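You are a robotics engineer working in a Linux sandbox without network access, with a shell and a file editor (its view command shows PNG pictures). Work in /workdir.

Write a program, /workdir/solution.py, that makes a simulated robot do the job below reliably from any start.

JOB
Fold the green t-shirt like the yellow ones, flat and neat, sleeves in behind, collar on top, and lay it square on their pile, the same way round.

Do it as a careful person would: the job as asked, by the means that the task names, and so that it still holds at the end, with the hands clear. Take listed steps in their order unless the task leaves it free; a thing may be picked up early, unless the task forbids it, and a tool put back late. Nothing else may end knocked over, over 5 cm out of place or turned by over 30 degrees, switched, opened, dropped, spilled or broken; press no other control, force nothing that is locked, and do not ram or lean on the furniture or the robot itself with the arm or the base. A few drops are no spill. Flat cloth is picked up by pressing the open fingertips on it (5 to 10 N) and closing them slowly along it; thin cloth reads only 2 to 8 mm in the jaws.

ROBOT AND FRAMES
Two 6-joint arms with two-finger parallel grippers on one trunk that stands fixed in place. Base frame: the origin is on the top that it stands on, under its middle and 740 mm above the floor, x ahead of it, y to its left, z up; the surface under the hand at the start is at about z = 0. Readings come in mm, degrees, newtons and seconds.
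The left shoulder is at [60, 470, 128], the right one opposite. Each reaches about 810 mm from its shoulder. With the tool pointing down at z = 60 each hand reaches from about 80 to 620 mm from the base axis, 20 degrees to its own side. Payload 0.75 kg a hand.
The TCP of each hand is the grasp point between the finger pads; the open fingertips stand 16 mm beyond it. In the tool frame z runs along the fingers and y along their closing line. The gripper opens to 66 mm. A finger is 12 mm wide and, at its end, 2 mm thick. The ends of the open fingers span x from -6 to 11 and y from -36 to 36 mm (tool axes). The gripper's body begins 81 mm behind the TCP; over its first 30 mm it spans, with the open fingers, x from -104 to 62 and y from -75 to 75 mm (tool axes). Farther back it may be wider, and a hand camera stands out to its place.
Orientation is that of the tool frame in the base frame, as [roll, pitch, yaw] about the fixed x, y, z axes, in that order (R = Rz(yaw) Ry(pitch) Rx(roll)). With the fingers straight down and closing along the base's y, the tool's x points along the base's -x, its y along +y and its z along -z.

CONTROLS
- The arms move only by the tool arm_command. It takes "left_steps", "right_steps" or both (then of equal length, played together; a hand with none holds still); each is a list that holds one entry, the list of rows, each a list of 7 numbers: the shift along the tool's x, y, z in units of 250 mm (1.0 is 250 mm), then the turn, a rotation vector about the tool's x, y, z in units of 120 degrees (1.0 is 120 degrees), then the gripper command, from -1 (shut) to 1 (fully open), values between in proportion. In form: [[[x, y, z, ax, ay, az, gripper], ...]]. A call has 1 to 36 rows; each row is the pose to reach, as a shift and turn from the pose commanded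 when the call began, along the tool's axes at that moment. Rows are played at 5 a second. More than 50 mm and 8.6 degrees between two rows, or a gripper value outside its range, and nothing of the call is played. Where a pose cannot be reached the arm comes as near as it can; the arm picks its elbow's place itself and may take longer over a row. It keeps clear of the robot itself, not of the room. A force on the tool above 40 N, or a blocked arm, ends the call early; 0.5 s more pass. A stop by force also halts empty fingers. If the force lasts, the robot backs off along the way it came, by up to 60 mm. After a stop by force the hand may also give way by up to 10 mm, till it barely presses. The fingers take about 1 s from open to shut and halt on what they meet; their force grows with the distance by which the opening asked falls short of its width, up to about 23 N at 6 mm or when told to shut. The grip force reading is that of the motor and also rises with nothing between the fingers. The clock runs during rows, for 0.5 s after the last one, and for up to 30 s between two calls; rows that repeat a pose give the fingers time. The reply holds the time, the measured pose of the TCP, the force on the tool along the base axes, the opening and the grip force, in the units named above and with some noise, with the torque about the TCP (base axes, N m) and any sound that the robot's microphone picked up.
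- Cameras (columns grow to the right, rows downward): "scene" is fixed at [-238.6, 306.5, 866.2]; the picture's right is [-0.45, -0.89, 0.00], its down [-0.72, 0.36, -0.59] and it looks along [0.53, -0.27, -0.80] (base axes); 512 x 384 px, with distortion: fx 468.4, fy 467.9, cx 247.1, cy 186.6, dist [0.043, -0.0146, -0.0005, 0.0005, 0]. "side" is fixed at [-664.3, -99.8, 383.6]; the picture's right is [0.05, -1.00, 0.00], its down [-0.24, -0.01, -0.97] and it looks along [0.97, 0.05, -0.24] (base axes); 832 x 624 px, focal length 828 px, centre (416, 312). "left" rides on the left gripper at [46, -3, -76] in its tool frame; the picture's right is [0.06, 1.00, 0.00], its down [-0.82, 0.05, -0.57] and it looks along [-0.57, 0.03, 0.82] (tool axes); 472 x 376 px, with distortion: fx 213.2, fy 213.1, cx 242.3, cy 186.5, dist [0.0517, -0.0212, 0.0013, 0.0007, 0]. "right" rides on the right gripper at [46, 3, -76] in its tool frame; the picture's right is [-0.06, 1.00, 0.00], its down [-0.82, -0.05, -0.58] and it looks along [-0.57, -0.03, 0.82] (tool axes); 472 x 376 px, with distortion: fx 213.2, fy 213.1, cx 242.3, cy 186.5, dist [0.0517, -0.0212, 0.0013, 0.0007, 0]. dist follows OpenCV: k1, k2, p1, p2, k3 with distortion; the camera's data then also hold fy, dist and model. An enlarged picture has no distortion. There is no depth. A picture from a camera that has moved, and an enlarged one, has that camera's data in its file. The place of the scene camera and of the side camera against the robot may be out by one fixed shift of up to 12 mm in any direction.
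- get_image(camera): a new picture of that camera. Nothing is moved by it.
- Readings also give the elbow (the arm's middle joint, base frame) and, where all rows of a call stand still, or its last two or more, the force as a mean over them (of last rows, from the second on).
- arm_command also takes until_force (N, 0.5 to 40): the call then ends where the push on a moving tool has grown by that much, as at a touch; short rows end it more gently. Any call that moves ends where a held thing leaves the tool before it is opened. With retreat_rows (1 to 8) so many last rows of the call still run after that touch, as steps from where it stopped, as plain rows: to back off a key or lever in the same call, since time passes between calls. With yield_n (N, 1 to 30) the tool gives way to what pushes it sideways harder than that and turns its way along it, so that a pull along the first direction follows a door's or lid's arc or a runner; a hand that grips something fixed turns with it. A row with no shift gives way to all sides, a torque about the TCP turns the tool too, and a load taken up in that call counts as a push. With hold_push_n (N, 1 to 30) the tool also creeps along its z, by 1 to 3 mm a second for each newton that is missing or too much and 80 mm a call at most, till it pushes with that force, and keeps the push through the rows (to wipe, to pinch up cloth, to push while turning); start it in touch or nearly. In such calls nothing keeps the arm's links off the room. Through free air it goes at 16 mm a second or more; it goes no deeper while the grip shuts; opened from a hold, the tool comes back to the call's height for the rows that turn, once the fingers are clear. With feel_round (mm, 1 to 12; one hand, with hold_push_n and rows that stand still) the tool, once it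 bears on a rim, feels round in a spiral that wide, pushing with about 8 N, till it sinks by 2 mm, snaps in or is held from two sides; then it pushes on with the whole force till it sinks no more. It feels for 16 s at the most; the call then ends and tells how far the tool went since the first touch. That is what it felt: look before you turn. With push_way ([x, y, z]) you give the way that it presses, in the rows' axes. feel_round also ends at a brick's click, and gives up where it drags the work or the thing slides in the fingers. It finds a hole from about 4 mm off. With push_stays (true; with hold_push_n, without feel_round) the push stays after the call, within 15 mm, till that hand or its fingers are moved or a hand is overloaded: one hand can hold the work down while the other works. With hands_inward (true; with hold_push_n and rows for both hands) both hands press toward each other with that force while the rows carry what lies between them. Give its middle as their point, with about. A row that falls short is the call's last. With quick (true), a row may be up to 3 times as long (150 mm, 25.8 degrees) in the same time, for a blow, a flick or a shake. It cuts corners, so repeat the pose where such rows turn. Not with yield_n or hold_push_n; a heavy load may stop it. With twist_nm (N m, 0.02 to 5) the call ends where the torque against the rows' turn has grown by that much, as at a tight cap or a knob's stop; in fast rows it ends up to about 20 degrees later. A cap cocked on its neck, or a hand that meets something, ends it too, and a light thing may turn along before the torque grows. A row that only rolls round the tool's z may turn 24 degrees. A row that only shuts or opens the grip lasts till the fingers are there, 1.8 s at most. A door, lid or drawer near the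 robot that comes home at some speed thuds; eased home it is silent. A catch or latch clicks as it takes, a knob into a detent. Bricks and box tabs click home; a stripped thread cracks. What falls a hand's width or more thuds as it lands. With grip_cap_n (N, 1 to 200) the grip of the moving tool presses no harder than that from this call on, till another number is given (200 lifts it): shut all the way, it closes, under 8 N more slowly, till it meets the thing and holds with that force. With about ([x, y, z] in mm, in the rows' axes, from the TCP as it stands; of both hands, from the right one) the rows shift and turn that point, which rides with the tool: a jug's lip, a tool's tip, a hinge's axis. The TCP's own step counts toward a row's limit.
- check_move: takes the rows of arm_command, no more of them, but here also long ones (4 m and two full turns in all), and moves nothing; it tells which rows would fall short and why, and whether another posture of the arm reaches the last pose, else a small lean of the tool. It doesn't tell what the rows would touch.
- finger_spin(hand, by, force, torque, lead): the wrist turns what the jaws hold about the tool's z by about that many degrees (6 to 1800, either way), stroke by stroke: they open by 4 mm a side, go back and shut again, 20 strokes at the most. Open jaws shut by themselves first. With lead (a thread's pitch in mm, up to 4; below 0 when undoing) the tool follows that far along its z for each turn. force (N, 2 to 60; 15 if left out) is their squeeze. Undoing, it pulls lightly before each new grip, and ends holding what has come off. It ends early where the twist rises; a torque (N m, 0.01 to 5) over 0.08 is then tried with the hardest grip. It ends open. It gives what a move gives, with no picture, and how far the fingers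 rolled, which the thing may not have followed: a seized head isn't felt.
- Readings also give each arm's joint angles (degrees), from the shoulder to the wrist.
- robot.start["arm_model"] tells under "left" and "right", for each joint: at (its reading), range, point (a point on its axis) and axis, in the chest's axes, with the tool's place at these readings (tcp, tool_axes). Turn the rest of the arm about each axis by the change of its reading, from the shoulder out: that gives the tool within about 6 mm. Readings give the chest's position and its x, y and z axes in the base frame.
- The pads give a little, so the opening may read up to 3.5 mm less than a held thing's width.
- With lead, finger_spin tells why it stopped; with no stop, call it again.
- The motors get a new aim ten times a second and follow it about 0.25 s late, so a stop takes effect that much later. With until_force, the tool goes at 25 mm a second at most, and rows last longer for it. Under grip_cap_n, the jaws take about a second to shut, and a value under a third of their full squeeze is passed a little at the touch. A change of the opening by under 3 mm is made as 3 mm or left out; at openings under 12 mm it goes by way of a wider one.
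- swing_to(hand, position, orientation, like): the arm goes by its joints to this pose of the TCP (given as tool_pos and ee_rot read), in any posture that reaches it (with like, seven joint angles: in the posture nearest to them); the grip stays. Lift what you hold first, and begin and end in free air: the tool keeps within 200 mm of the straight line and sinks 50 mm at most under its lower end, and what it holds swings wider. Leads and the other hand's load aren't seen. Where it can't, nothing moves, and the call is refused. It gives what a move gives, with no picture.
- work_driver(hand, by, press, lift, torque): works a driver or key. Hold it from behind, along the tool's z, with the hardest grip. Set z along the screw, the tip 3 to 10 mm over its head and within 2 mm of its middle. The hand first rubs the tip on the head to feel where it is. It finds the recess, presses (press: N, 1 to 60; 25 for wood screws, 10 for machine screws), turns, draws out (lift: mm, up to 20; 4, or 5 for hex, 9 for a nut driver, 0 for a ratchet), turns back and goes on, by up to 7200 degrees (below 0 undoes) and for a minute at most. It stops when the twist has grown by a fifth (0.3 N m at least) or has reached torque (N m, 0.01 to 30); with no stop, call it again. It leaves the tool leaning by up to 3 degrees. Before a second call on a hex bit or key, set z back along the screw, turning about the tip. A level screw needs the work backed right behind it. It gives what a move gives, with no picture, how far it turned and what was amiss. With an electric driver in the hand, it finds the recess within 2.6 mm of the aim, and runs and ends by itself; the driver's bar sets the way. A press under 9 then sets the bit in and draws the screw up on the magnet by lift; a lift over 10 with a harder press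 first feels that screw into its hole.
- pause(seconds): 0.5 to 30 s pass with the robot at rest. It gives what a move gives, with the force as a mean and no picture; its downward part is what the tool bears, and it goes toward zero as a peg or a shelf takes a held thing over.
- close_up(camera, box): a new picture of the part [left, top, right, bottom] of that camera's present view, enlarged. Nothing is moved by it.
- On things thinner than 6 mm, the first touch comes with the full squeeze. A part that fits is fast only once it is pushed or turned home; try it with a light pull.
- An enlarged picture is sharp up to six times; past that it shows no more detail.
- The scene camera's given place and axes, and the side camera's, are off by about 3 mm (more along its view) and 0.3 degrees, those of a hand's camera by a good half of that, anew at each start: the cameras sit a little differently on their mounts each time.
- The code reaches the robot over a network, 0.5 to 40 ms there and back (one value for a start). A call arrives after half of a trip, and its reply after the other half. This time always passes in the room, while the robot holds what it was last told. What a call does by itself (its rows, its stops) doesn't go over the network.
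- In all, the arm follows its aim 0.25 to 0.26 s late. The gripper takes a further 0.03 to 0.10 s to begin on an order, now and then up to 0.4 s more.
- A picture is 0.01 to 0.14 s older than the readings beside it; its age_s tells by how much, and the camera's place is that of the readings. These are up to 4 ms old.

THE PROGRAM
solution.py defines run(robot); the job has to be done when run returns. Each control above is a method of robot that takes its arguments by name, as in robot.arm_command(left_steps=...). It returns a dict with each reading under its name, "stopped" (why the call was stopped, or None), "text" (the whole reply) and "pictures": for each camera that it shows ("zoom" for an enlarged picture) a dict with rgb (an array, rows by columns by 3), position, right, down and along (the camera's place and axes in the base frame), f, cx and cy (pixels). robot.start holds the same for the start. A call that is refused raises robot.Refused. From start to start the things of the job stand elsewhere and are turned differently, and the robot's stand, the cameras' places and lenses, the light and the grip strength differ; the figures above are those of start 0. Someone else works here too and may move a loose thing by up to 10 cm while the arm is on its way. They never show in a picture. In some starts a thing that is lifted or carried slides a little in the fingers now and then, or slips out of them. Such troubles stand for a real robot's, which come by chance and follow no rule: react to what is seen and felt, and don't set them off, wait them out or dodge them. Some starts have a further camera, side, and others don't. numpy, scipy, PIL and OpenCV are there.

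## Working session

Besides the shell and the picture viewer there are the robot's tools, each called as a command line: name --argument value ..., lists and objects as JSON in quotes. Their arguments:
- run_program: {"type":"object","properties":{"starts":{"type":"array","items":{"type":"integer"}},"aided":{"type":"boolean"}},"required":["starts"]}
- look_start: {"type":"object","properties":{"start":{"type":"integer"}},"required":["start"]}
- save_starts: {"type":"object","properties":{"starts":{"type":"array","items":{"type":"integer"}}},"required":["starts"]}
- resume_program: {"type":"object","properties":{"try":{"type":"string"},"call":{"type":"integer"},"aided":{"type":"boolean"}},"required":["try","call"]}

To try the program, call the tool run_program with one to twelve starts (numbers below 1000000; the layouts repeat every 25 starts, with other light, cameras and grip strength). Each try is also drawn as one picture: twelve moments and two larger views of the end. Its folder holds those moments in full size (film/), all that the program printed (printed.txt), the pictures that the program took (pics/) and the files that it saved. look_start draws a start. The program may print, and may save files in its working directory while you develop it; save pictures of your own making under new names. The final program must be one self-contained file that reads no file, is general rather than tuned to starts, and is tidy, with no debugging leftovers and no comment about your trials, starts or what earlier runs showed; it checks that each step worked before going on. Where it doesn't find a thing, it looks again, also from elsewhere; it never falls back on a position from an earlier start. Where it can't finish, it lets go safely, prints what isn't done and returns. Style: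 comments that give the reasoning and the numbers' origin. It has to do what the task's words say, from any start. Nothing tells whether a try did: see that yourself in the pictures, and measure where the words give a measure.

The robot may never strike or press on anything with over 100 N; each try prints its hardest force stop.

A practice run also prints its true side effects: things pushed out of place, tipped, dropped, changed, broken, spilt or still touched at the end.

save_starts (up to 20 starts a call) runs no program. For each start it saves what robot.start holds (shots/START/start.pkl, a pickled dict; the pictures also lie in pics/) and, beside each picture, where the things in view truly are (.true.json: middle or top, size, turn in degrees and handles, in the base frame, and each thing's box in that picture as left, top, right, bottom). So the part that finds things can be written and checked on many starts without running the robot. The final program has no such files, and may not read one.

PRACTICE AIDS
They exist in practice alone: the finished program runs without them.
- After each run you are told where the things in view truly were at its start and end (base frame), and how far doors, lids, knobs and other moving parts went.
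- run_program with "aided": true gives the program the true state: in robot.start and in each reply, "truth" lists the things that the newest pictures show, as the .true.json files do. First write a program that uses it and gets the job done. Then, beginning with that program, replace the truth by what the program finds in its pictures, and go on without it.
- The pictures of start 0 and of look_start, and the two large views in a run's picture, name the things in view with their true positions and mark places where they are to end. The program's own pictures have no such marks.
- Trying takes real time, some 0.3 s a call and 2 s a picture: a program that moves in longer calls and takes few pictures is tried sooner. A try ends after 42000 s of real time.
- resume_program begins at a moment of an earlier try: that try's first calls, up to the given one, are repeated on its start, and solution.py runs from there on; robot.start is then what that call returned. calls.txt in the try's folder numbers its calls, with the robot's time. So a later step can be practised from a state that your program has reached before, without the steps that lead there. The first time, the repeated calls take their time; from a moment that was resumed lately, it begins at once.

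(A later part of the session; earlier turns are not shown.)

```bash
cd /workdir; cat src/a_head.py src/b_kin.py src/c_arms.py src/d_view.py
```

```text
"""Fold the green t-shirt like the yellow ones and lay it on their pile.

Units: mm, degrees, base frame.
"""
import contextlib
import itertools

import cv2
import numpy as np
from scipy import ndimage, optimize, special
from scipy.spatial.transform import Rotation as Rot

HANDS = L, R = 'left', 'right'
SIDE, OTHER = {L: 1, R: -1}, {L: R, R: L}


class Setback(Exception):
    """A step did not work; the shirt has to be looked at anew."""


class Blocked(Setback):
    """A move was not begun, because it is out of reach or its way is not free."""


def unit(degrees):
    return np.array([np.cos(np.radians(degrees)), np.sin(np.radians(degrees))])


def heading(v):
    return float(np.degrees(np.arctan2(v[1], v[0])))


def wrap(degrees, period=360):
    return (degrees + period / 2) % period - period / 2


def norm(v):
    return np.linalg.norm(v, axis=-1)


def at(xy, z):
    return np.array([xy[0], xy[1], z], float)


def placed(points, origin, turn):
    """Plane points, turned about zero and then shifted to origin."""
    c, s = unit(turn)
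    return np.asarray(points, float) @ np.array([[c, s], [-s, c]]) + origin



def along(points, spacing=8.):
    """Evenly spread points on a line through the given ones."""
    return np.vstack([np.linspace(a, b, int(norm(np.subtract(b, a)) / spacing) + 1, endpoint=False)
                      for a, b in zip(points, points[1:])])


class Lie:
    """How a thing lies: the origin and heading of its own frame on the table."""

    def __init__(self, origin, turn):
        self.origin, self.turn = origin, turn

    def world(self, points):
        return placed(points, self.origin, self.turn)

    def own(self, points):
        return placed(points - self.origin, 0, -self.turn)

# ---------------------------------------------------------------- kinematics
# Lengths and joint ranges are those of robot.start["arm_model"]. The upper arm is bent, so the
# line from shoulder to elbow leans 11.3 degrees more than the shoulder joint reads.
SHOULDER = {h: np.array([60., 470. * SIDE[h], 128.]) for h in HANDS}
UPPER_ARM, FOREARM, HAND, CRANK = 305.9, 300., 200., 11.3
# The elbow is kept 20 degrees short of straight, where the arm would crawl.
JOINT_MIN = np.array([-175, -104, 22, -175, -105, -175])
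JOINT_MAX = np.array([175, 70, 178, 175, 126, 175])
OPEN, FINGERTIP = 66., 16.    # full opening; how far the fingertips stand beyond the TCP


def rot_y(degrees):
    c, s = unit(degrees)
    return np.array([[c, 0, s], [0, 1, 0], [-s, 0, c]])


def rot_z(degrees):
    c, s = unit(degrees)
    return np.array([[c, -s, 0], [s, c, 0], [0, 0, 1]])


def forward(hand, q):
    """TCP and tool axes (as columns) at the joint angles q."""
    base = rot_z(q[0])
    fore = base @ rot_y(q[1] + q[2])
    axes = fore @ rot_z(q[3]) @ rot_y(q[4]) @ rot_z(q[5])
    elbow = SHOULDER[hand] + UPPER_ARM * (base @ rot_y(q[1] + CRANK))[:, 2]
    return elbow + FOREARM * fore[:, 2] + HAND * axes[:, 2], axes


def inverse(hand, pos, axes):
    """Joint angles (elbow up) for a pose of the TCP, or None where it is out of reach."""
    wrist = pos - HAND * axes[:, 2] - SHOULDER[hand]
    out = np.hypot(wrist[0], wrist[1])
    span = np.hypot(out, wrist[2])
    if not 60 < span < UPPER_ARM + FOREARM:
        return None
    at_shoulder = np.arccos((UPPER_ARM ** 2 + span ** 2 - FOREARM ** 2) / (2 * UPPER_ARM * span))
    at_elbow = np.arccos((UPPER_ARM ** 2 + FOREARM ** 2 - span ** 2) / (2 * UPPER_ARM * FOREARM))
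    q0 = heading(wrist)
    q1 = np.degrees(np.arctan2(out, wrist[2]) - at_shoulder) - CRANK
    q2 = 180 - np.degrees(at_elbow) + CRANK
    rest = (rot_z(q0) @ rot_y(q1 + q2)).T @ axes
    q3 = wrap(heading(rest[:2, 2]), 180)
    rest = rot_z(q3).T @ rest
    return np.array([q0, q1, q2, q3, heading(rest[[2, 0], 2]), heading(rest[1, [1, 0]])])


def in_reach(q):
    """Whether these joint angles exist and keep 2 degrees off the stops."""
    return q is not None and min((q - JOINT_MIN).min(), (JOINT_MAX - q).min()) > 2


def joint_angles(hand, reading):
    """The six moving joints as forward() counts them; the left arm's rolls read mirrored."""
    q = np.array(reading[hand + '_joint angles'], float)[[0, 1, 3, 4, 5, 6]]
    q[[0, 3, 5]] *= -SIDE[hand]
    return q


def azimuth(hand, pos):
    return heading(np.subtract(pos[:2], SHOULDER[hand][:2]))


def turned(axes, rotvec_degrees):
    return cv2.Rodrigues(np.radians(np.float64(rotvec_degrees)))[0] @ axes


def tool_axes(yaw, lean=(0, 0)):
    """Fingers down and closing across the heading yaw, then leant by so many degrees to x and y."""
    return turned(rot_z(yaw) @ rot_y(180), (lean[1], -lean[0], 0))

# -------------------------------------------------------------------- moving
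class Pose:
    """Where a hand's fingertips are to be, its yaw and lean (see tool_axes), and its opening."""

    def __init__(self, tip, yaw, lean=(0, 0), opening=OPEN):
        self.tip, self.lean = np.array(tip, float), np.array(lean, float)
        self.yaw, self.opening = yaw, opening

    def but(self, **changes):
        return Pose(**{**vars(self), **changes})

    def moved(self, xy=(0, 0), z=0., **changes):
        return self.but(tip=self.tip + at(xy, z), **changes)

    def toward(self, other, part):
        return Pose(**{k: v + (vars(other)[k] - v) * part for k, v in vars(self).items()})


class Arms:
    """Moves the hands through poses of the base frame and keeps track of what was commanded."""

    def __init__(self, robot):
        self.robot, self.reading = robot, robot.start
        self.offsets, self.room = {h: np.zeros(6) for h in HANDS}, None
        self.commanded = {h: self.read_pose(h) for h in HANDS}
        self.pose = {h: Pose(self.tip(h), heading(-self.commanded[h][1][:2, 0]), opening=self.width(h))
                     for h in HANDS}

    def read_pose(self, hand):
        return (np.array(self.reading[hand + '_tool_pos'], float),
                Rot.from_euler('xyz', self.reading[hand + '_ee_rot'], degrees=True).as_matrix())

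    def tip(self, hand):
        """Where the fingertips truly are: the reading, corrected by the joints' offsets."""
        q = joint_angles(hand, self.reading)
        tcp, axes = forward(hand, q + self.offsets[hand])
        return self.read_pose(hand)[0] + tcp - forward(hand, q)[0] + FINGERTIP * axes[:, 2]

    def width(self, hand):
        return self.reading[hand + '_gripper_width']

    def holds(self, hand):
        """Empty jaws shut to 0.0; the thinnest pinch of cloth reads over a millimetre."""
        return self.pose[hand].opening == 0 and self.width(hand) > 0.6

    def body(self, hand):
        return body(hand, joint_angles(hand, self.reading) + self.offsets[hand])

    def clearance(self, bodies):
        gaps = [self.room.clearance(balls) for balls in bodies.values()] if self.room else []
        return min([gap_between(*bodies.values())] + gaps)

    def joints_for(self, hand, pose, most_tilt=130):
        """Joint readings for a pose. High or far poses are reached by tilting the tool outward."""
        upright, across = tool_axes(pose.yaw, pose.lean), at(unit(azimuth(hand, pose.tip) - 90), 0)
        swing = turned(np.eye(3), 3 * across)
        axes = upright
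        for _ in range(0, most_tilt + 1, 3):
            q = inverse(hand, pose.tip - FINGERTIP * axes[:, 2], axes)
            if q is not None and in_reach(q - self.offsets[hand]):
                return q - self.offsets[hand]
            axes = swing @ axes
        return None

    def move(self, *legs, step=45.):
        """Go through the legs (hand -> Pose; 'step' -> mm a row) on straight lines, both hands at once."""
        hands = [h for h in HANDS if any(h in leg for leg in legs)]
        if not hands:
            return
        now, aims = dict(self.pose), []
        for leg in legs:
            end = {h: leg.get(h, now[h]) for h in hands}
            count = max(max(norm(end[h].tip - now[h].tip) / leg.get('step', step),
                            norm(at(end[h].lean - now[h].lean, end[h].yaw - now[h].yaw)) / 7.5)
                        for h in hands)
            count = max(int(np.ceil(count)), 1)
            aims += [{h: now[h].toward(end[h], k / count) for h in hands} for k in range(1, count + 1)]
            now = end
        rows = self.rows_for(aims)
        for first in range(0, len(rows), 36):
            self.play(rows[first:first + 36])

    def rows_for(self, aims):
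        """hand -> (TCP, axes, Pose) for each row, with rows added where a step would be too long."""
        rows, last = [], dict(self.commanded)
        bodies = {h: self.body(h) for h in HANDS}
        # A hand that is already too close to something may still move away from it.
        least = min(self.clearance(bodies) - 5, -5)
        for aim in aims:
            goal = {}
            for hand, pose in aim.items():
                q = self.joints_for(hand, pose)
                if q is None:
                    raise Blocked(f'the {hand} hand cannot reach {pose.tip.round()}')
                goal[hand], bodies[hand] = forward(hand, q), body(hand, q + self.offsets[hand])
            if self.clearance(bodies) < least:
                raise Blocked('the way of a hand is not free')
            shift = {h: goal[h][0] - last[h][0] for h in aim}
            turn = {h: Rot.from_matrix(goal[h][1] @ last[h][1].T).as_rotvec(degrees=True) for h in aim}
            count = 1 + int(max(max(norm(shift[h]) / 49.5, norm(turn[h]) / 8.5) for h in aim))
            for part in np.arange(1, count + 1) / count:
                rows.append({h: (last[h][0] + part * shift[h], turned(last[h][1], part * turn[h]), aim[h])
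                             for h in aim})
            last = goal
        return rows

    def play(self, rows):
        steps = {}
        for hand in rows[0]:
            origin, frame = self.commanded[hand]
            steps[hand + '_steps'] = [[
                [*map(float, frame.T @ (pos - origin) / 250),
                 *map(float, Rot.from_matrix(frame.T @ axes).as_rotvec(degrees=True) / 120),
                 float(np.clip(2 * pose.opening / OPEN - 1, -1, 1))]
                for pos, axes, pose in (row[hand] for row in rows)]]
        self.reading = self.robot.arm_command(**steps)
        # Lag and friction leave a hand up to 30 mm off its aim; more than that is a row that fell short.
        short = ('out of reach' in self.reading['text']
                 or max(norm(self.read_pose(h)[0] - rows[-1][h][0]) for h in rows[0]) > 45)
        if not (self.reading['stopped'] or short):
            for hand, (pos, axes, pose) in rows[-1].items():
                self.commanded[hand], self.pose[hand] = (pos, axes), pose
            return
        reached = min(rows, key=lambda row: sum(norm(self.read_pose(h)[0] - row[h][0]) for h in row))
        for hand in reached:
            self.commanded[hand] = self.read_pose(hand)
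            self.pose[hand] = reached[hand][2].but(tip=self.tip(hand))
        raise Setback(self.reading['stopped'] or 'a hand fell short of its aim')

# ------------------------------------------------------------------- cameras
class View:
    """One picture and the place of its camera."""

    def __init__(self, camera, picture, reading):
        self.camera, self.rgb = camera, picture['rgb']
        self.focal = np.array([picture['f'], picture.get('fy') or picture['f']], float)
        self.centre = np.array([picture['cx'], picture['cy']], float)
        self.dist = np.array(np.zeros(5) if picture.get('dist') is None else picture['dist'], float)
        self.given = (np.array(picture['position'], float),
                      np.array([picture[k] for k in ('right', 'down', 'along')], float).T)
        self.pos, self.axes = self.given
        self.clear = np.ones(self.rgb.shape[:2], np.uint8)
        if camera in HANDS:
            self.joints = joint_angles(camera, reading)
            tcp, tool = forward(camera, self.joints)
            self.mount = tool.T @ (self.pos - tcp), tool.T @ self.axes
            self.hide_fingers(reading[camera + '_gripper_width'])

    def hide_fingers(self, opening):
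        """Blank the hand's own fingers: two wedges from the fingertips to the picture's rim."""
        rows, cols = self.clear.shape
        offset, axes = self.mount
        for side in (-1, 1):
            tip = (np.array([0, side * (opening / 2 - 7), 16]) - offset) @ axes
            u, v = tip[:2] / tip[2] * self.focal + self.centre - (0, 26)
            inner = u + side * 0.3 * (rows - v) * (opening > 15)
            wedge = [(u, v), (u + side * cols, v + 10), (u + side * cols, rows), (inner, rows)]
            cv2.fillPoly(self.clear, [np.int32(wedge)], 0)

    def correct(self, error):
        """Place the camera by its error: turn (3), shift (3) and the arm's joint offsets (6)."""
        pos, axes = self.given
        if self.camera in HANDS:
            tcp, tool = forward(self.camera, self.joints + error[6:])
            pos, axes = tcp + tool @ self.mount[0], tool @ self.mount[1]
        self.pos = pos + axes @ error[3:6]
        self.axes = axes @ turned(np.eye(3), error[:3])

    def pixels(self, points):
        """Where points show in the picture; far outside it for those that are not in view."""
        p = ((points - self.pos) @ self.axes).astype(np.float32)
        depth = np.maximum(p[..., 2], 1)
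        x, y = p[..., 0] / depth, p[..., 1] / depth
        r2 = np.minimum(x * x + y * y, 9)
        k1, k2, p1, p2, k3 = self.dist.astype(np.float32)
        gain = 1 + r2 * (k1 + r2 * (k2 + r2 * k3))
        uv = np.stack([x * gain + 2 * p1 * x * y + p2 * (r2 + 2 * x * x),
                       y * gain + 2 * p2 * x * y + p1 * (r2 + 2 * y * y)], -1)
        uv = (uv * self.focal + self.centre).astype(np.float32)
        uv[(p[..., 2] < 1) | (r2 > 2.6)] = -1000    # beyond the corners the lens model folds back
        return uv

    def rays(self, uv):
        """Unit rays through pixels, in the camera's own axes."""
        matrix = np.array([[self.focal[0], 0, self.centre[0]],
                           [0, self.focal[1], self.centre[1]], [0, 0, 1]])
        xy = cv2.undistortPoints(np.float64(uv).reshape(-1, 1, 2), matrix, self.dist).reshape(-1, 2)
        ray = np.c_[xy, np.ones(len(xy))]
        return ray / norm(ray)[:, None]

    def sample(self, points):
        """The colours at a grid of points, and which of these points are in the clear picture."""
        uv = self.pixels(points)
        rgb = cv2.remap(self.rgb, uv, None, cv2.INTER_LINEAR, borderMode=cv2.BORDER_REPLICATE)
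        return rgb.astype(np.float32), cv2.remap(self.clear, uv, None, cv2.INTER_NEAREST) > 0


def plane(xs, ys, zs):
    """A grid of points; one of the three coordinates is a single number."""
    return np.stack(np.meshgrid(xs, ys, zs, indexing='ij'), -1).squeeze().astype(np.float32)


def landmarks(view, grid):
    """SIFT features of a view that is first flattened on a plane, so that all views look alike."""
    rgb, seen = view.sample(grid)
    seen = cv2.erode(np.uint8(seen & (rgb.max(-1) > 40)), np.ones((7, 7), np.uint8))
    # Blue shows wood grain and mortar best; the logarithm evens out the cameras' brightness.
    grey = np.uint8(np.clip(70 * np.log(rgb @ np.float32([.15, .3, .75]) + 10) - 140, 0, 255))
    keys, looks = cv2.SIFT_create(600, contrastThreshold=0.008).detectAndCompute(grey, seen)
    if len(keys) < 3:
        return None
    spots = np.float32([k.pt for k in keys])[:, None]
    points = cv2.remap(grid, spots, None, cv2.INTER_LINEAR)[:, 0]
    return points, view.rays(view.pixels(points)), looks


def matches(views, grid, gate):
    """Pairs of like features at most gate apart on the plane: view, view, ray, ray in each row."""
    marks = [(i, m) for i, m in enumerate(landmarks(v, grid) for v in views) if m]
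    found = [np.zeros((0, 8))]
    for n, (i, (points_i, rays_i, looks_i)) in enumerate(marks):
        for j, (points_j, rays_j, looks_j) in marks[:n]:
            unlike = (looks_i ** 2).sum(1)[:, None] + (looks_j ** 2).sum(1) - 2 * looks_i @ looks_j.T
            apart = (points_i ** 2).sum(1)[:, None] + (points_j ** 2).sum(1) - 2 * points_i @ points_j.T
            unlike[apart > gate ** 2] = 1e6
            best = unlike.argmin(1)
            first, second = np.partition(unlike, 1, axis=1)[:, :2].T
            # Lowe's ratio test (0.7, squared), and each must be the other's best match.
            ok = (first < 0.5 * second) & (first < 220 ** 2)
            ok &= unlike.argmin(0)[best] == np.arange(len(best))
            found.append(np.c_[np.tile((i, j), (ok.sum(), 1)), rays_i[ok], rays_j[best[ok]]])
    return np.vstack(found)


def calibrate(views, wall):
    """Find each camera's error (see View.correct) by making all views agree with each other.

    The hands' cameras are turned by degrees against their readings, which is centimetres on the
    table. A constant offset in each joint explains that, and it tells where the fingers truly are.
    """
    cameras = sorted({v.camera for v in views})
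    # Spreads to be expected: mounts as the robot's data give them, joints as far as they are off.
    hand = [.2] * 3 + [1.5] * 3 + [1.2, .7, .7, 3, 3, 4]
    fixed = [.25] * 3 + [5.] * 3
    spreads = [hand if c in HANDS else fixed for c in cameras]
    cuts, spread = np.cumsum([len(s) for s in spreads]), np.r_[np.concatenate(spreads), 30.]

    def apply(x):
        errors = dict(zip(cameras, np.split(x, cuts)))
        for view in views:
            view.correct(errors[view.camera])
        return errors

    def misfit(x, pairs, on_wall):
        """How far, as an angle in hand-camera pixels, the two rays of each pair miss each other."""
        apply(x)
        pos, axes = np.array([v.pos for v in views]), np.array([v.axes for v in views])
        i, j = pairs[:, :2].astype(int).T
        a = np.einsum('nij,nj->ni', axes[i], pairs[:, 2:5])
        b = np.einsum('nij,nj->ni', axes[j], pairs[:, 5:8])
        base = pos[j] - pos[i]
        skew = (base * np.cross(a, b)).sum(1) / np.sqrt(
            (np.cross(base, a) ** 2 + np.cross(base, b) ** 2).sum(1) + 1)
        # Features on the wall must also meet in its plane; those on the table may be at any height.
        far_a = (wall + x[-1] - pos[i, 0]) / np.maximum(a[:, 0], .05)
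        far_b = (wall + x[-1] - pos[j, 0]) / np.maximum(b[:, 0], .05)
        gap = (a * far_a[:, None] - b * far_b[:, None] - base)[:, 1:]
        gap *= (2 * np.clip(np.minimum(a[:, 0], b[:, 0]), .3, 1) / (far_a + far_b))[:, None]
        return 213 * np.where(on_wall[:, None], gap, np.c_[skew, 0 * skew])

    x = np.zeros(len(spread))
    # A second round on the corrected views needs only a narrow gate, which keeps like bricks apart.
    for gate, scales in ((110, (20, 20, 10, 10, 5, 5, 3, 3, 2, 2)), (25, (3, 2, 1.5, 1.5, 1, 1))):
        apply(x)
        across = np.arange(-800, 800, 2.5)
        behind = matches(views, plane(wall + x[-1], across, np.arange(0, 600, 2.5)), gate)
        below = matches(views, plane(np.arange(-200, wall, 2.5), across, 10), gate + 15)
        pairs = np.vstack([behind, below])
        on_wall = np.arange(len(pairs)) < len(behind)
        for scale in scales:    # Gauss-Newton; false matches lose weight as the scale narrows
            miss = misfit(x, pairs, on_wall)
            slope = np.stack([(misfit(x + step, pairs, on_wall) - miss).ravel() / 1e-3
                              for step in 1e-3 * np.eye(len(x))], 1)
            weight = np.repeat((1 + (norm(miss) / scale) ** 2) ** -2, 2) / max(scale, 1.5) ** 2
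            x -= np.linalg.solve(slope.T @ (slope * weight[:, None]) + np.diag(spread ** -2),
                                 slope.T @ (weight * miss.ravel()) + x / spread ** 2)
    agreeing = int((norm(misfit(x, pairs, on_wall)) < 1).sum())
    return apply(x), agreeing
```

```bash
cd /workdir; cat src/e_see.py src/f_room.py
```

```text
# -------------------------------------------------------------------- seeing
CELL = 2.5    # mm; about what a hand camera resolves from 450 mm up
MAP_X, MAP_Y = np.arange(-160, 800, CELL), np.arange(-560, 660, CELL)


def cells(points):
    """Row and column of plane points in a map of the table."""
    return (np.asarray(points, float) - (MAP_X[0], MAP_Y[0])) / CELL


def spots(mask):
    """The plane points of the set cells of a map."""
    return np.argwhere(mask) * CELL + (MAP_X[0], MAP_Y[0])


def outline_of(mask):
    return spots(mask & ~ndimage.binary_erosion(mask))


def lookup(table_map, points):
    return ndimage.map_coordinates(table_map, np.moveaxis(cells(points), -1, 0), order=1, mode='nearest')


def filled(polygon):
    mask = np.zeros((len(MAP_X), len(MAP_Y)), np.uint8)
    cv2.fillPoly(mask, [np.int32(np.round(16 * cells(polygon)[:, ::-1]))], 1, shift=4)
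    return mask > 0


def signed_distance(mask):
    """mm to the outline of a mask, below zero inside it."""
    outside, inside = (cv2.distanceTransform(np.uint8(m), cv2.DIST_L2, cv2.DIST_MASK_PRECISE)
                       for m in (~mask, mask))
    return CELL * np.where(mask, .5 - inside, outside - .5)


def largest(mask, thinnest=3):
    """The largest patch of a mask, without holes and without parts thinner than so many cells."""
    mask = cv2.morphologyEx(np.uint8(mask), cv2.MORPH_OPEN, np.ones((thinnest, thinnest), np.uint8))
    outlines = cv2.findContours(mask, cv2.RETR_EXTERNAL, cv2.CHAIN_APPROX_SIMPLE)[0]
    patch = np.zeros_like(mask)
    if outlines:
        cv2.drawContours(patch, [max(outlines, key=cv2.contourArea)], 0, 1, -1)
    return patch > 0


def tone(rgb):
    """Hue (0 red, 1 yellow), less its rise with brightness. It parts table, wall and yellow shirts."""
    return (rgb[..., 1] - rgb[..., 2]) / np.maximum(rgb[..., 0] - rgb[..., 2], 1) - 0.0016 * rgb[..., 0]


def saturation(rgb):
    return 1 - rgb.min(-1) / np.maximum(rgb.max(-1), 1)


def table_look(view):
    """Tone and saturation of the table in a view: cast and exposure differ from picture to picture."""
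    rgb, seen = view.sample(plane(np.arange(-50, 560, 10), np.arange(-400, 400, 10), 0))
    wood = rgb[seen & (saturation(rgb) > .3) & (rgb[..., 0] > np.maximum(rgb[..., 1], 100))]
    # Below the median, since a part of these samples may lie on the yellow shirts.
    return (np.percentile(tone(wood), 40), np.median(saturation(wood))) if len(wood) > 50 else None


def greenness(rgb, table=None):
    """+1 on the shirt, -1 off it: nothing else on the table is more green than both red and blue."""
    excess = (rgb[..., 1] - np.maximum(rgb[..., 0], rgb[..., 2] + 3)) / (rgb[..., 1] + 10)
    return np.clip(excess / 0.08, -1, 1)


def yellowness(rgb, table):
    """The yellow shirts' tone lies 0.13 to 0.2 above the table's; dark pixels have no sure tone."""
    score = np.clip((tone(rgb) - table[0] - 0.08) / 0.03, -1, 1)
    vivid = (saturation(rgb) > 0.65 * table[1]) & (rgb[..., 0] > np.maximum(rgb[..., 1], 110))
    return np.where(vivid, score, -1)


def paleness(rgb, table):
    """The basket has less than half the table's saturation."""
    return np.where((saturation(rgb) < 0.62 * table[1]) & (rgb[..., 0] >= rgb[..., 1] - 5), 1., -1.)


def bareness(rgb, table):
    """The wall's tone lies 0.12 below the table's, and the wall is darker."""
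    return np.clip((tone(rgb) + 0.0016 * (rgb[..., 0] - 200) - table[0] + 0.12) / 0.04, -1, 1)


def fuse(views, measure, height):
    """A map of a measure (-1 to 1) on the level plane at that height; 0 where nothing was seen."""
    grid = plane(MAP_X, MAP_Y, height)
    total, weights = np.zeros(grid.shape[:2], np.float32), 1e-5
    for view in views:
        table = table_look(view)
        if table is None and measure is not greenness:
            continue
        rgb, seen = view.sample(grid)
        score = measure(rgb, table)
        # The robot is black or dark grey: it hides the table rather than tells about it.
        bright = rgb.max(-1)
        robot = (bright < 30) | ((bright < 110) & (saturation(rgb) < .3)) | (rgb[..., 2] > rgb[..., 1])
        seen &= ~(robot & (score < .5))
        # Near and steep views count most: they are the sharpest and err least with height.
        ray = grid - np.float32(view.pos)
        far2 = (ray * ray).sum(-1)
        weight = seen * (view.focal[0] ** 2 * ray[..., 2] ** 4 / far2 ** 3) ** 1.5
        total, weights = total + weight * score, weights + weight
    return np.float32(total / weights)


def far_edge(views):
    """x of the table's far edge, where the wall begins."""
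    profile = fuse(views, bareness, 0)[:, abs(MAP_Y + 80) < 260].mean(1)
    return MAP_X[np.cumsum(profile * (MAP_X > 350)).argmax()]


def shading(view, grid):
    """Fine shading without the overall brightness, and where it is in view."""
    rgb, seen = view.sample(grid)
    light = np.log(rgb.sum(-1) + 20)
    return cv2.GaussianBlur(light, (0, 0), 1) - cv2.GaussianBlur(light, (0, 0), 4), seen


class Pile:
    """The top yellow shirt: middle, heading of its collar, length, width and the height of its top."""

    def __init__(self, views, known=None):
        self.top = known.top if known else 40.
        self.find_outline(views)
        if known:
            self.heading = known.heading + wrap(self.heading - known.heading, 180)
            return
        steep = [v for v in views if v.camera in HANDS
                 and norm(v.pos[:2] - self.middle) < 1.2 * (v.pos[2] - self.top)]
        self.top = max(np.arange(15., 100, 2), key=lambda z: self.agreement(steep, z))
        self.find_outline(views)
        # The collar is the only marked shading on the shirt.
        marks, count = 0, 1e-3
        for texture, seen in (shading(view, self.grid(self.top)) for view in steep):
            seen = ndimage.binary_erosion(seen, iterations=6, border_value=1)
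            marks, count = marks + (abs(texture) * seen).sum(1), count + seen.sum(1)
        ends = np.array_split(marks / count, 3) if steep else [np.zeros(1)] * 3
        if ends[0].mean() > ends[2].mean():
            self.heading = wrap(self.heading + 180)

    def find_outline(self, views):
        yellow = fuse(views, yellowness, self.top)
        core = largest(cv2.GaussianBlur(yellow, (0, 0), 1) > 0, 15)
        # The core is free of streaks of light grain; the collar's tips lie within 15 mm of it.
        points = spots(largest((yellow > 0) & (signed_distance(core) < 15)))
        if len(points) * CELL ** 2 < 100 ** 2:
            raise Setback('the yellow pile is not in view')
        _, size, turn = cv2.minAreaRect(np.float32(points))
        self.heading = wrap(turn + 90 * (size[1] > size[0]), 180)
        low, high = np.percentile(placed(points, 0, -self.heading), (.3, 99.7), axis=0)
        self.middle = placed((low + high) / 2, 0, self.heading)
        self.length, self.width = high - low + CELL

    def grid(self, height):
        """Points on the shirt, 25 mm in from its edges."""
        half = np.array([self.length, self.width]) / 2 - 25
        grid = plane(np.arange(-half[0], half[0], 1.5), np.arange(-half[1], half[1], 1.5), height)
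        grid[..., :2] = placed(grid[..., :2], self.middle, self.heading)
        return grid

    def agreement(self, views, height):
        """How well the views' shading coincides at that height; it is best at the true top."""
        layers = [np.clip(texture, -.05, .05) * seen
                  for texture, seen in (shading(v, self.grid(height)) for v in views)]
        return (sum(layers) ** 2 - sum(layer ** 2 for layer in layers)).sum() if layers else 0

    def outline(self, margin=0.):
        half = np.array([self.length, self.width]) / 2 + margin
        return placed(half * [(1, 1), (-1, 1), (-1, -1), (1, -1)], self.middle, self.heading)


# ------------------------------------------------------------------ the room
# Balls (x, y, z, radius in the tool frame) that hold fingers, rail, camera, bracket and wrist.
BALLS = np.array([(0, 0, -8, 24), (0, 22, -48, 24), (0, -22, -48, 24), (0, 48, -100, 30),
                  (0, -48, -100, 30), (36, 0, -100, 32), (-40, 0, -100, 32), (-80, 0, -100, 28),
                  (0, 0, -150, 45), (0, 0, -200, 48)], float)
# The robot's mast stands on a post at the origin. Radii and heights as the cameras show them.
MAST, POST, POST_TOP, ARM_FOOT, BASKET_RIM = 22., 48., 110., 115., 75.
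# How far from its shoulder a hand gets: upright, to pinch, and leaning, to put cloth down.
REACH, LONG_REACH = 610., 700.


def body(hand, q):
    """Middles and radii of the balls round a hand and its forearm at the joint angles q."""
    tcp, axes = forward(hand, q)
    wrist, along = tcp - HAND * axes[:, 2], (rot_z(q[0]) @ rot_y(q[1] + q[2]))[:, 2]
    forearm = wrist - np.outer((60, 120, 180, 240), along)
    return np.vstack([tcp + BALLS[:, :3] @ axes.T, forearm]), np.r_[BALLS[:, 3], [42] * 4]


def gap_between(one, other):
    return (norm(one[0][:, None] - other[0]) - one[1][:, None] - other[1]).min()


class Room:
    """What the shirt and the hands must keep clear of: wall, basket, pile and the robot's feet."""

    def __init__(self, views):
        self.far, self.pile = far_edge(views), Pile(views)
        self.to_basket = np.full((len(MAP_X), len(MAP_Y)), 1000.)
        self.update(views)

    def update(self, views):
        """Find the basket in these views, and map the free part of the table anew."""
        ahead = (abs(MAP_X - (self.far + 150) / 2) < (self.far - 150) / 2)[:, None]
        pale = np.uint8((fuse(views, paleness, BASKET_RIM - 20) > .3) & ahead)
        patch = largest(cv2.morphologyEx(pale, cv2.MORPH_CLOSE, np.ones((9, 9), np.uint8)), 21)
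        if patch.any():
            self.to_basket = signed_distance(filled(cv2.convexHull(np.float32(spots(patch)))[:, 0]))
        table = plane(MAP_X, MAP_Y, 0)[..., :2]
        self.to_pile = signed_distance(filled(self.pile.outline(4)))
        # Behind the robot's post the table may end.
        self.free = np.min([self.to_basket, self.to_pile, self.far - table[..., 0], table[..., 0] + POST,
                            norm(table) - POST] + [norm(table - SHOULDER[h][:2]) - ARM_FOOT for h in HANDS], 0)

    def ground(self, xy):
        """Height of what the cloth lies on at this point."""
        return self.pile.top if lookup(self.to_pile, [xy])[0] < 0 else 0.

    def clearance(self, balls):
        """How far a body keeps off wall, basket and mast, and all but its fingers off pile and table."""
        middles, radii = balls
        xy, z = middles[:, :2], middles[:, 2]
        solid = np.min([self.far + 12 - xy[:, 0], np.maximum(lookup(self.to_basket, xy), z - BASKET_RIM),
                        np.maximum(norm(xy) - POST, z - POST_TOP), norm(xy) - MAST], 0)
        below = np.minimum(np.maximum(lookup(self.to_pile, xy), z - self.pile.top), z)
        return min((solid - radii).min(), (below - radii)[3:].min())

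    def access(self, hand, xy, reach=REACH):
        """By how many mm points on the table lie within the part where this hand can work."""
        out = norm(xy - SHOULDER[hand][:2])
        return np.min([reach - out, out - ARM_FOOT - 40, self.far - 50 - xy[..., 0], norm(xy) - POST - 25,
                       lookup(self.to_basket, xy) - 50], 0)

    def place(self, outline, visits, headings, curtain=()):
        """Origin and heading that give an outline the most room, with its visits in reach.

        A visit is a hand, a point in the outline's frame and that hand's reach there. Where the cloth
        hangs down before it is laid (the line curtain), it must be ahead of the mast.
        """
        rim = along(np.vstack([outline, outline[:1]]), 30)
        cover = np.vstack([rim] + [rim.mean(0) + part * (rim[::2] - rim.mean(0)) for part in (.25, .6)])
        origins = plane(np.arange(90, self.far, 7.5), np.arange(-400, 400, 7.5), 0)[..., :2].reshape(-1, 2)
        options = []
        for turn in headings:
            margins = [lookup(self.free, origins[:, None] + placed(cover, 0, turn)).min(1)]
            # Cloth may brush a thing but a hand must get there: its margins count double.
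            margins += [2 * self.access(hand, origins + placed(point, 0, turn), reach)
                        for hand, point, reach in visits]
            if len(curtain):
                hanging = origins[:, None] + placed(along(curtain, 30), 0, turn)
                margins.append(np.maximum(hanging[..., 0], abs(hanging[..., 1])).min(1) - POST)
            score = -special.logsumexp(-np.array(margins) / 10, axis=0)    # a soft minimum
            options.append((score.max(), turn, score.argmax()))
        _, turn, best = max(options)
        return Lie(origins[best].astype(float), turn)
```

```bash
cd /workdir; cat src/g_skills.py src/h_shirt.py
```

```text
# -------------------------------------------------------------------- skills
# Fingertips (x, y, z), yaw and lean of the right hand; the left one mirrors it. The tour shows
# wall and table from varied wrist angles, for the calibration. From the first lookout a hand sees
# the table under it and, between its fingers, the middle; from the second it sees the middle whole.
TOUR = [(380, -170, 190, 45, 0), (330, -130, 160, 75, 20), (190, -210, 280, 140, 0),
        (190, -220, 290, 65, 0), (350, -300, 290, -5, 0), (340, -230, 300, 40, 0)]
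LOOKOUTS = [(380, -300, 330, 90, 0), (380, -240, 350, 90, 22)]
# The leans to choose from for a hand that holds cloth; x is away from its shoulder.
LEANS = np.array([(0, 0)] + [size * unit(way) for size in range(15, 110, 15)
                             for way in range(0, 360, 30) if size <= 60 or unit(way)[0] > .4])
CLOTH = 4.       # thickness of the shirt lying flat, back and front together
PRESS = 6.       # the arm gives about 1.5 N a mm, so aiming this far under the cloth presses with 9 N
JAWS = 38.       # opening for a pinch: it takes in a corner and little else
ROOMY = 25.      # a gap that leaves room for the arms' lag and for the cameras' error


def mirrored(hand, x, y, z, yaw, lean):
    return Pose((x, -y * SIDE[hand], z), -yaw * SIDE[hand], lean * unit(-yaw * SIDE[hand]))


def green_mask(views, height=CLOTH):
    mask = largest(fuse(views, greenness, height) > 0)
    if mask.sum() * CELL ** 2 < 50 ** 2:
        raise Setback('the green shirt is not in view')
    return mask


def crowding(gap):
    """The cost of a gap: nothing where it is roomy, steeply more as it closes."""
    return (np.maximum(ROOMY - gap, 0) / 8) ** 2 + 10 * np.maximum(3 - gap, 0)


class Skills:
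    """Looking, pinching, carrying and letting go."""

    def __init__(self, robot):
        self.robot, self.arms, self.errors = robot, Arms(robot), {}
        self.room, self.views = None, []

    def pictures(self, *cameras):
        views = []
        for camera in cameras:
            picture = self.robot.get_image(camera=camera)['pictures'][camera]
            views.append(View(camera, picture, self.arms.reading))
            if camera in self.errors:
                views[-1].correct(self.errors[camera])
        return views

    def go(self, poses):
        """Take empty hands to poses: straight, or by a detour, or one after the other.

        The still row at the end lets the arms settle, for a picture is older than its readings.
        """
        now = {h: self.arms.pose[h] for h in poses}
        up = {h: p.moved(z=max(120 - p.tip[2], 0)) for h, p in now.items()}
        ahead = {h: p.but(tip=np.maximum(p.tip, (240, -np.inf, 200))) for h, p in now.items()}
        back = {h: p.moved(-110 * unit(azimuth(h, p.tip))) for h, p in up.items()}
        routes = [[up, poses], [up, ahead, poses], [back, poses]]
        routes += [[{h: via[h]} for h in order for via in (detour, poses)]
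                   for detour in (up, ahead, back) for order in itertools.permutations(poses)]
        for route in routes:
            with contextlib.suppress(Blocked):
                return self.arms.move(*route, poses)
        raise Blocked('a hand finds no free way')

    def view_from(self, poses):
        self.go(poses)
        return self.pictures(*poses)

    def get_bearings(self):
        """Calibrate the hands and their cameras, and find wall, basket and pile."""
        views = []
        for stop in TOUR + LOOKOUTS:
            views += self.view_from({h: mirrored(h, *stop) for h in HANDS})
        views += self.pictures('scene')
        # The wall stands about a finger's width behind the table's edge.
        errors, agreeing = calibrate(views, far_edge(views) + 15)
        if agreeing < 100:
            raise Setback('the cameras do not agree with each other')
        self.errors = errors
        self.arms.offsets = {h: errors[h][6:] for h in HANDS}
        self.room = self.arms.room = Room(views)
        self.views = views

    def free_hands(self):
        return [h for h in HANDS if self.arms.pose[h].opening > 0]

    def rest(self, *hands):
        home = {h: mirrored(h, *LOOKOUTS[0]) for h in hands}
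        self.go({h: p for h, p in home.items() if norm(p.tip - self.arms.pose[h].tip) > 1})

    def survey(self):
        """Look at the table with the free hands; gives the map of the shirt."""
        hands = self.free_hands()
        self.rest(*hands)
        self.views = self.pictures('scene', *hands)
        self.views += self.view_from({h: mirrored(h, *LOOKOUTS[1]) for h in hands})
        return green_mask(self.views)

    def look_at(self, hand, xy, distance=330.):
        """A picture that has this point amid its clear band, as steep as the arm can make it."""
        yaw = azimuth(hand, xy)
        for lean in range(0, 60, 5):
            # The camera is 92 mm behind the fingertips and 46 mm beside them; the band
            # above the fingers has its middle 10 degrees ahead of the tool's axis.
            camera = at(xy, 0) - distance * tool_axes(yaw, (lean + 10) * unit(yaw))[:, 2]
            pose = Pose(camera + tool_axes(yaw, lean * unit(yaw)) @ (-46, 0, 92), yaw, lean * unit(yaw))
            if self.arms.joints_for(hand, pose, 0) is not None:
                with contextlib.suppress(Blocked):
                    return self.view_from({hand: pose})
        return []

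    def postures(self, hand, tip, yaw, opening):
        """Poses in which to pinch at tip, as (cost, pose, body), best first.

        The jaws should close across yaw. Leaning about their closing line keeps both tips on the
        cloth and adds reach; turning off yaw does too, and both make room for the other hand.
        """
        found, straight = [], azimuth(hand, tip)
        for turn, lean in itertools.product(range(-180, 180, 15), range(-30, 60, 10)):
            off, twist = wrap(turn, 180), wrap(yaw + turn - straight)
            if abs(twist) > 150 or abs(off) > 60:
                continue
            pose = Pose(tip, straight + twist, lean * unit(straight + twist), opening)
            joints = [self.arms.joints_for(hand, pose.moved(z=z), 0) for z in (20, -10)]
            if all(q is not None for q in joints):
                balls = body(hand, joints[1] + self.arms.offsets[hand])
                cost = (off / 20) ** 2 + (lean / 25) ** 2 + (twist / 100) ** 2
                found.append((cost + crowding(self.room.clearance(balls) + 10), pose, balls))
        if not found:
            raise Blocked(f'the {hand} hand cannot reach {np.round(tip)}')
        return sorted(found, key=lambda option: option[0])[:30]

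    def aim(self, finders, views):
        """The best poses for the finders' points that keep the two hands clear of each other."""
        mask = green_mask(views)
        found = {h: find(mask) for h, find in finders.items()}
        options = [self.postures(h, at(found[h][0], self.room.ground(found[h][0])), found[h][1], JAWS)
                   if h in found else [(0, None, self.arms.body(h))] for h in HANDS]
        pair = min(itertools.product(*options),
                   key=lambda p: p[0][0] + p[1][0] + crowding(gap_between(p[0][2], p[1][2])))
        return {h: option[1] for h, option in zip(HANDS, pair) if h in found}

    def pinch(self, finders):
        """Pinch the cloth. A finder (one for each hand) gives a point and a yaw from the shirt's map."""
        for harder in (0, 2, 4):
            # A last look from close by sharpens the aim, and shows if the shirt was moved meanwhile.
            planned = self.aim(finders, self.views)
            self.views += self.view_from({h: p.moved(-1.8 * p.lean, 130, opening=OPEN)
                                          for h, p in planned.items()})
            self.nip(self.aim(finders, self.views), PRESS + harder)
            finders = {h: find for h, find in finders.items() if not self.arms.holds(h)}
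            if not finders:
                return
            self.release(*finders)
            self.survey()
        raise Setback('the cloth could not be pinched')

    def nip(self, poses, press):
        """Press the open fingertips on the cloth, shut them along it and lift it a little."""
        arms = self.arms
        arms.move({h: p.moved(z=55) for h, p in poses.items()},
                  {'step': 20, **{h: p.moved(z=16) for h, p in poses.items()}})
        # Friction holds each hand some millimetres off its aim, and will do so again on the way down.
        poses = {h: p.moved(np.clip(p.tip - arms.tip(h), -8, 8)[:2], -2) for h, p in poses.items()}
        arms.move({'step': 9, **poses})
        poses = {h: p.but(tip=at(p.tip, arms.tip(h)[2] - press)) for h, p in poses.items()}
        arms.move(poses, *({h: p.but(opening=p.opening * part) for h, p in poses.items()} for part in (.5, 0)),
                  {'step': 15, **{h: p.moved(z=40, opening=0) for h, p in poses.items()}})

    def leanings(self, hand, pose):
        """The leans with which a hand reaches a pose: the poses, their costs and their bodies."""
        found = []
        for lean in placed(LEANS, 0, azimuth(hand, pose.tip)):
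            q = self.arms.joints_for(hand, pose.but(lean=lean), 0)
            if q is not None:
                balls = body(hand, q + self.arms.offsets[hand])
                cost = (norm(lean) / 35) ** 2 + (q[3] / 70) ** 2 + crowding(self.room.clearance(balls))
                found.append((pose.but(lean=lean), cost, balls))
        if not found:
            raise Blocked(f'the {hand} hand cannot reach {pose.tip.round()}')
        return list(zip(*found))

    def path_through(self, stations):
        """Poses at most 150 mm apart through the stations. The jaws turn as the cloth does."""
        def facing(tips):
            return heading(tips[L] - tips[R]) if len(tips) == 2 else azimuth(*next(iter(tips.items())))

        path = [{h: self.arms.pose[h] for h in stations[0]}]
        for station in stations:
            start = {h: p.tip for h, p in path[-1].items()}
            count = 1 + int(max(norm(station[h] - start[h]) for h in start) / 150)
            for part in np.arange(1, count + 1) / count:
                tips = {h: start[h] + part * (station[h] - start[h]) for h in start}
                turn = wrap(facing(tips) - facing({h: p.tip for h, p in path[-1].items()}))
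                # The wrist rolls 175 degrees either way; leaning may use up the last 35 of them.
                path.append({h: p.but(tip=tips[h], yaw=np.clip(p.yaw + turn, azimuth(h, tips[h]) - 140,
                                                               azimuth(h, tips[h]) + 140))
                             for h, p in path[-1].items()})
        return path[1:]

    def guide(self, *stations, step=40.):
        """Take the held cloth through stations (hand -> fingertips), and check that it is still held.

        Each hand in turn gets the cheapest smooth run of leans that keeps it clear of the other.
        """
        hands, path = list(stations[0]), self.path_through(stations)
        options = {h: [self.leanings(h, poses[h]) for poses in path] for h in hands}
        bodies = {h: [None if h in hands else self.arms.body(h)] * len(path) for h in HANDS}
        for hand in hands + hands[:-1]:
            total, leans, came_from = np.zeros(1), [self.arms.pose[hand].lean], []
            for (poses, costs, balls), other in zip(options[hand], bodies[OTHER[hand]]):
                before, leans = leans, np.array([p.lean for p in poses])
                steps = total + (norm(leans[:, None] - before) / 22) ** 2
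                came_from.append(steps.argmin(1))
                total = steps.min(1) + costs + [crowding(gap_between(b, other)) if other else 0 for b in balls]
            best = total.argmin()
            for n in reversed(range(len(path))):
                path[n][hand], _, bodies[hand][n] = (column[best] for column in options[hand][n])
                best = came_from[n][best]
        self.arms.move(*path, step=step)
        for hand in hands:
            if not self.arms.holds(hand):
                raise Setback(f'the {hand} hand has lost the cloth')

    def carry(self, aims):
        """Take both hands up to the aims, rising first so that the cloth is not dragged over things.

        They turn about their middle, which keeps the cloth spread between them.
        """
        now, stations = {h: self.arms.pose[h].tip for h in HANDS}, []
        middles = np.array([(tips[L] + tips[R])[:2] / 2 for tips in (now, aims)])
        spans = np.array([(tips[L] - tips[R])[:2] for tips in (now, aims)])
        turn = wrap(heading(spans[1]) - heading(spans[0]))
        for part, rise in ((.1, .35), (.35, .75), (.7, .95), (1, 1)):
            middle = middles[0] + part * (middles[1] - middles[0])
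            half = unit(heading(spans[0]) + part * turn) * np.interp(part, (0, 1), norm(spans)) / 2
            stations.append({h: at(middle + SIDE[h] * half, max(rise * aims[h][2], now[h][2] * (1 - part)))
                             for h in HANDS})
        self.guide(*stations, step=45)

    def release(self, *hands):
        """Open, and rise slowly at first so that the cloth drops off the fingers."""
        opened = {h: self.arms.pose[h].but(opening=max(JAWS - 8, self.arms.pose[h].opening)) for h in hands}
        self.arms.move(opened, {'step': 20, **{h: p.moved(-.5 * p.lean, 40) for h, p in opened.items()}})


# ----------------------------------------------------------------- the shirt
# Its own frame: a runs from the hem to the collar, b to the left of that. It is laid with the collar
# to the robot's left, so b > 0 is the near side. The outline was measured on the shirt lying flat.
HEM, ARMPIT, CUFF, SLEEVE = np.array([(0., 156.), (250., 156.), (238., 197.), (312., 247.)])
SEAM, COLLAR_TIP, NAPE = np.array([(380., 152.), (423., 52.), (411., 20.)])
FAR = np.array([1, -1])    # mirrors a point to the far side
INSET = 14.                # an edge or corner is pinched this far in
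# Stretches of the outline by which the shirt is recognised. Each has the cloth on its right.
SHOULDER_RIM = np.array([CUFF, SLEEVE, SEAM, COLLAR_TIP, NAPE, NAPE * FAR, COLLAR_TIP * FAR])
HEM_RIM = np.array([(120, -HEM[1]), HEM * FAR, HEM, (120, HEM[1])])
CORNER_RIM = np.array([(0, 20), HEM, (170, HEM[1])])
NECK_RIM = SHOULDER_RIM[2:]
FITS = 4.8    # mm; a rim that is there is missed by less on average, the best other place by more


def below_shoulder(b):
    """The point to pinch on the shoulder line, so far from the shirt's middle."""
    return np.array([np.interp(b, (COLLAR_TIP[1], SEAM[1]), (COLLAR_TIP[0], SEAM[0])) - INSET - 3, b])


def probes(rim):
    """Points 5 mm outside and inside of a rim, and their signed distances from the cloth's edge."""
    points = along(rim)
    ahead = np.diff(np.vstack([points, rim[-1]]), axis=0)
    outward = placed(ahead / norm(ahead)[:, None], 0, 90)
    return np.vstack([points + 5 * outward, points - 5 * outward]), np.repeat((5, -5), len(points))


def refit(mask, rim, lie):
    """The lie near the given one that puts a rim on the mask's outline, and its mean miss in mm."""
    distance, (points, expected) = signed_distance(mask), probes(rim)
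    middle = points.mean(0)

    def misses(x):
        return lookup(distance, placed(points - middle, x[:2], x[2] / 2)) - expected

    x = np.r_[lie.world(middle), lie.turn * 2]    # a degree moves the rim by about 2 mm
    for scale in (15, 3):
        x = optimize.least_squares(misses, x, loss='cauchy', f_scale=scale, diff_step=1e-3).x
    return Lie(placed(-middle, x[:2], x[2] / 2), x[2] / 2), np.minimum(abs(misses(x)), 20).mean()


def recognise(mask, rim, turns):
    """Like refit, but the rim may lie anywhere on the mask's outline, at any of these headings."""
    distance, (points, expected) = signed_distance(mask), probes(rim)
    outline, anchor = outline_of(mask)[::2], rim[len(rim) // 2]
    options = []
    for turn in turns:
        found = lookup(distance, outline[:, None] + placed(points[::3] - anchor, 0, turn))
        miss = np.minimum(abs(found - expected[::3]), 20).mean(1)
        options.append((miss.min(), turn, miss.argmin()))
    _, turn, best = min(options)
    return refit(mask, rim, Lie(outline[best] - placed(anchor, 0, turn), turn))


def point_on(rim, lie, point, yaw=0.):
    """A finder for a point of the shirt's own frame, told by the rim next to it."""
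    def find(mask):
        now, miss = refit(mask, rim, lie)
        if miss > FITS + 1.5:
            raise Setback('the shirt no longer lies as it did')
        return now.world(point), now.turn + yaw
    return find


def corner_toward(direction, near, radius):
    """A finder for the cloth's outermost corner toward a heading, within radius of a point."""
    def find(mask):
        points, outline = spots(mask), outline_of(mask)
        close = outline[norm(outline - near) < radius]
        if len(close) < 8:
            raise Setback('a corner of the shirt is not where it should be')
        reach = close @ unit(direction)
        tip = close[(reach > reach.max() - CELL) & (norm(close - close[reach.argmax()]) < 12)].mean(0)
        outward = heading(tip - points[norm(points - tip) < 30].mean(0))
        return tip - INSET * unit(outward), outward
    return find


def edges(mask, lie, stations):
    """The least and the greatest b of the cloth at each of these values of a."""
    across = np.arange(-300., 300)
    on = lookup(np.float32(mask), lie.world(plane(stations, across, 0)[..., :2].reshape(-1, len(across), 2))) > .5
    return across[on.argmax(1)], across[::-1][on[:, ::-1].argmax(1)]
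```

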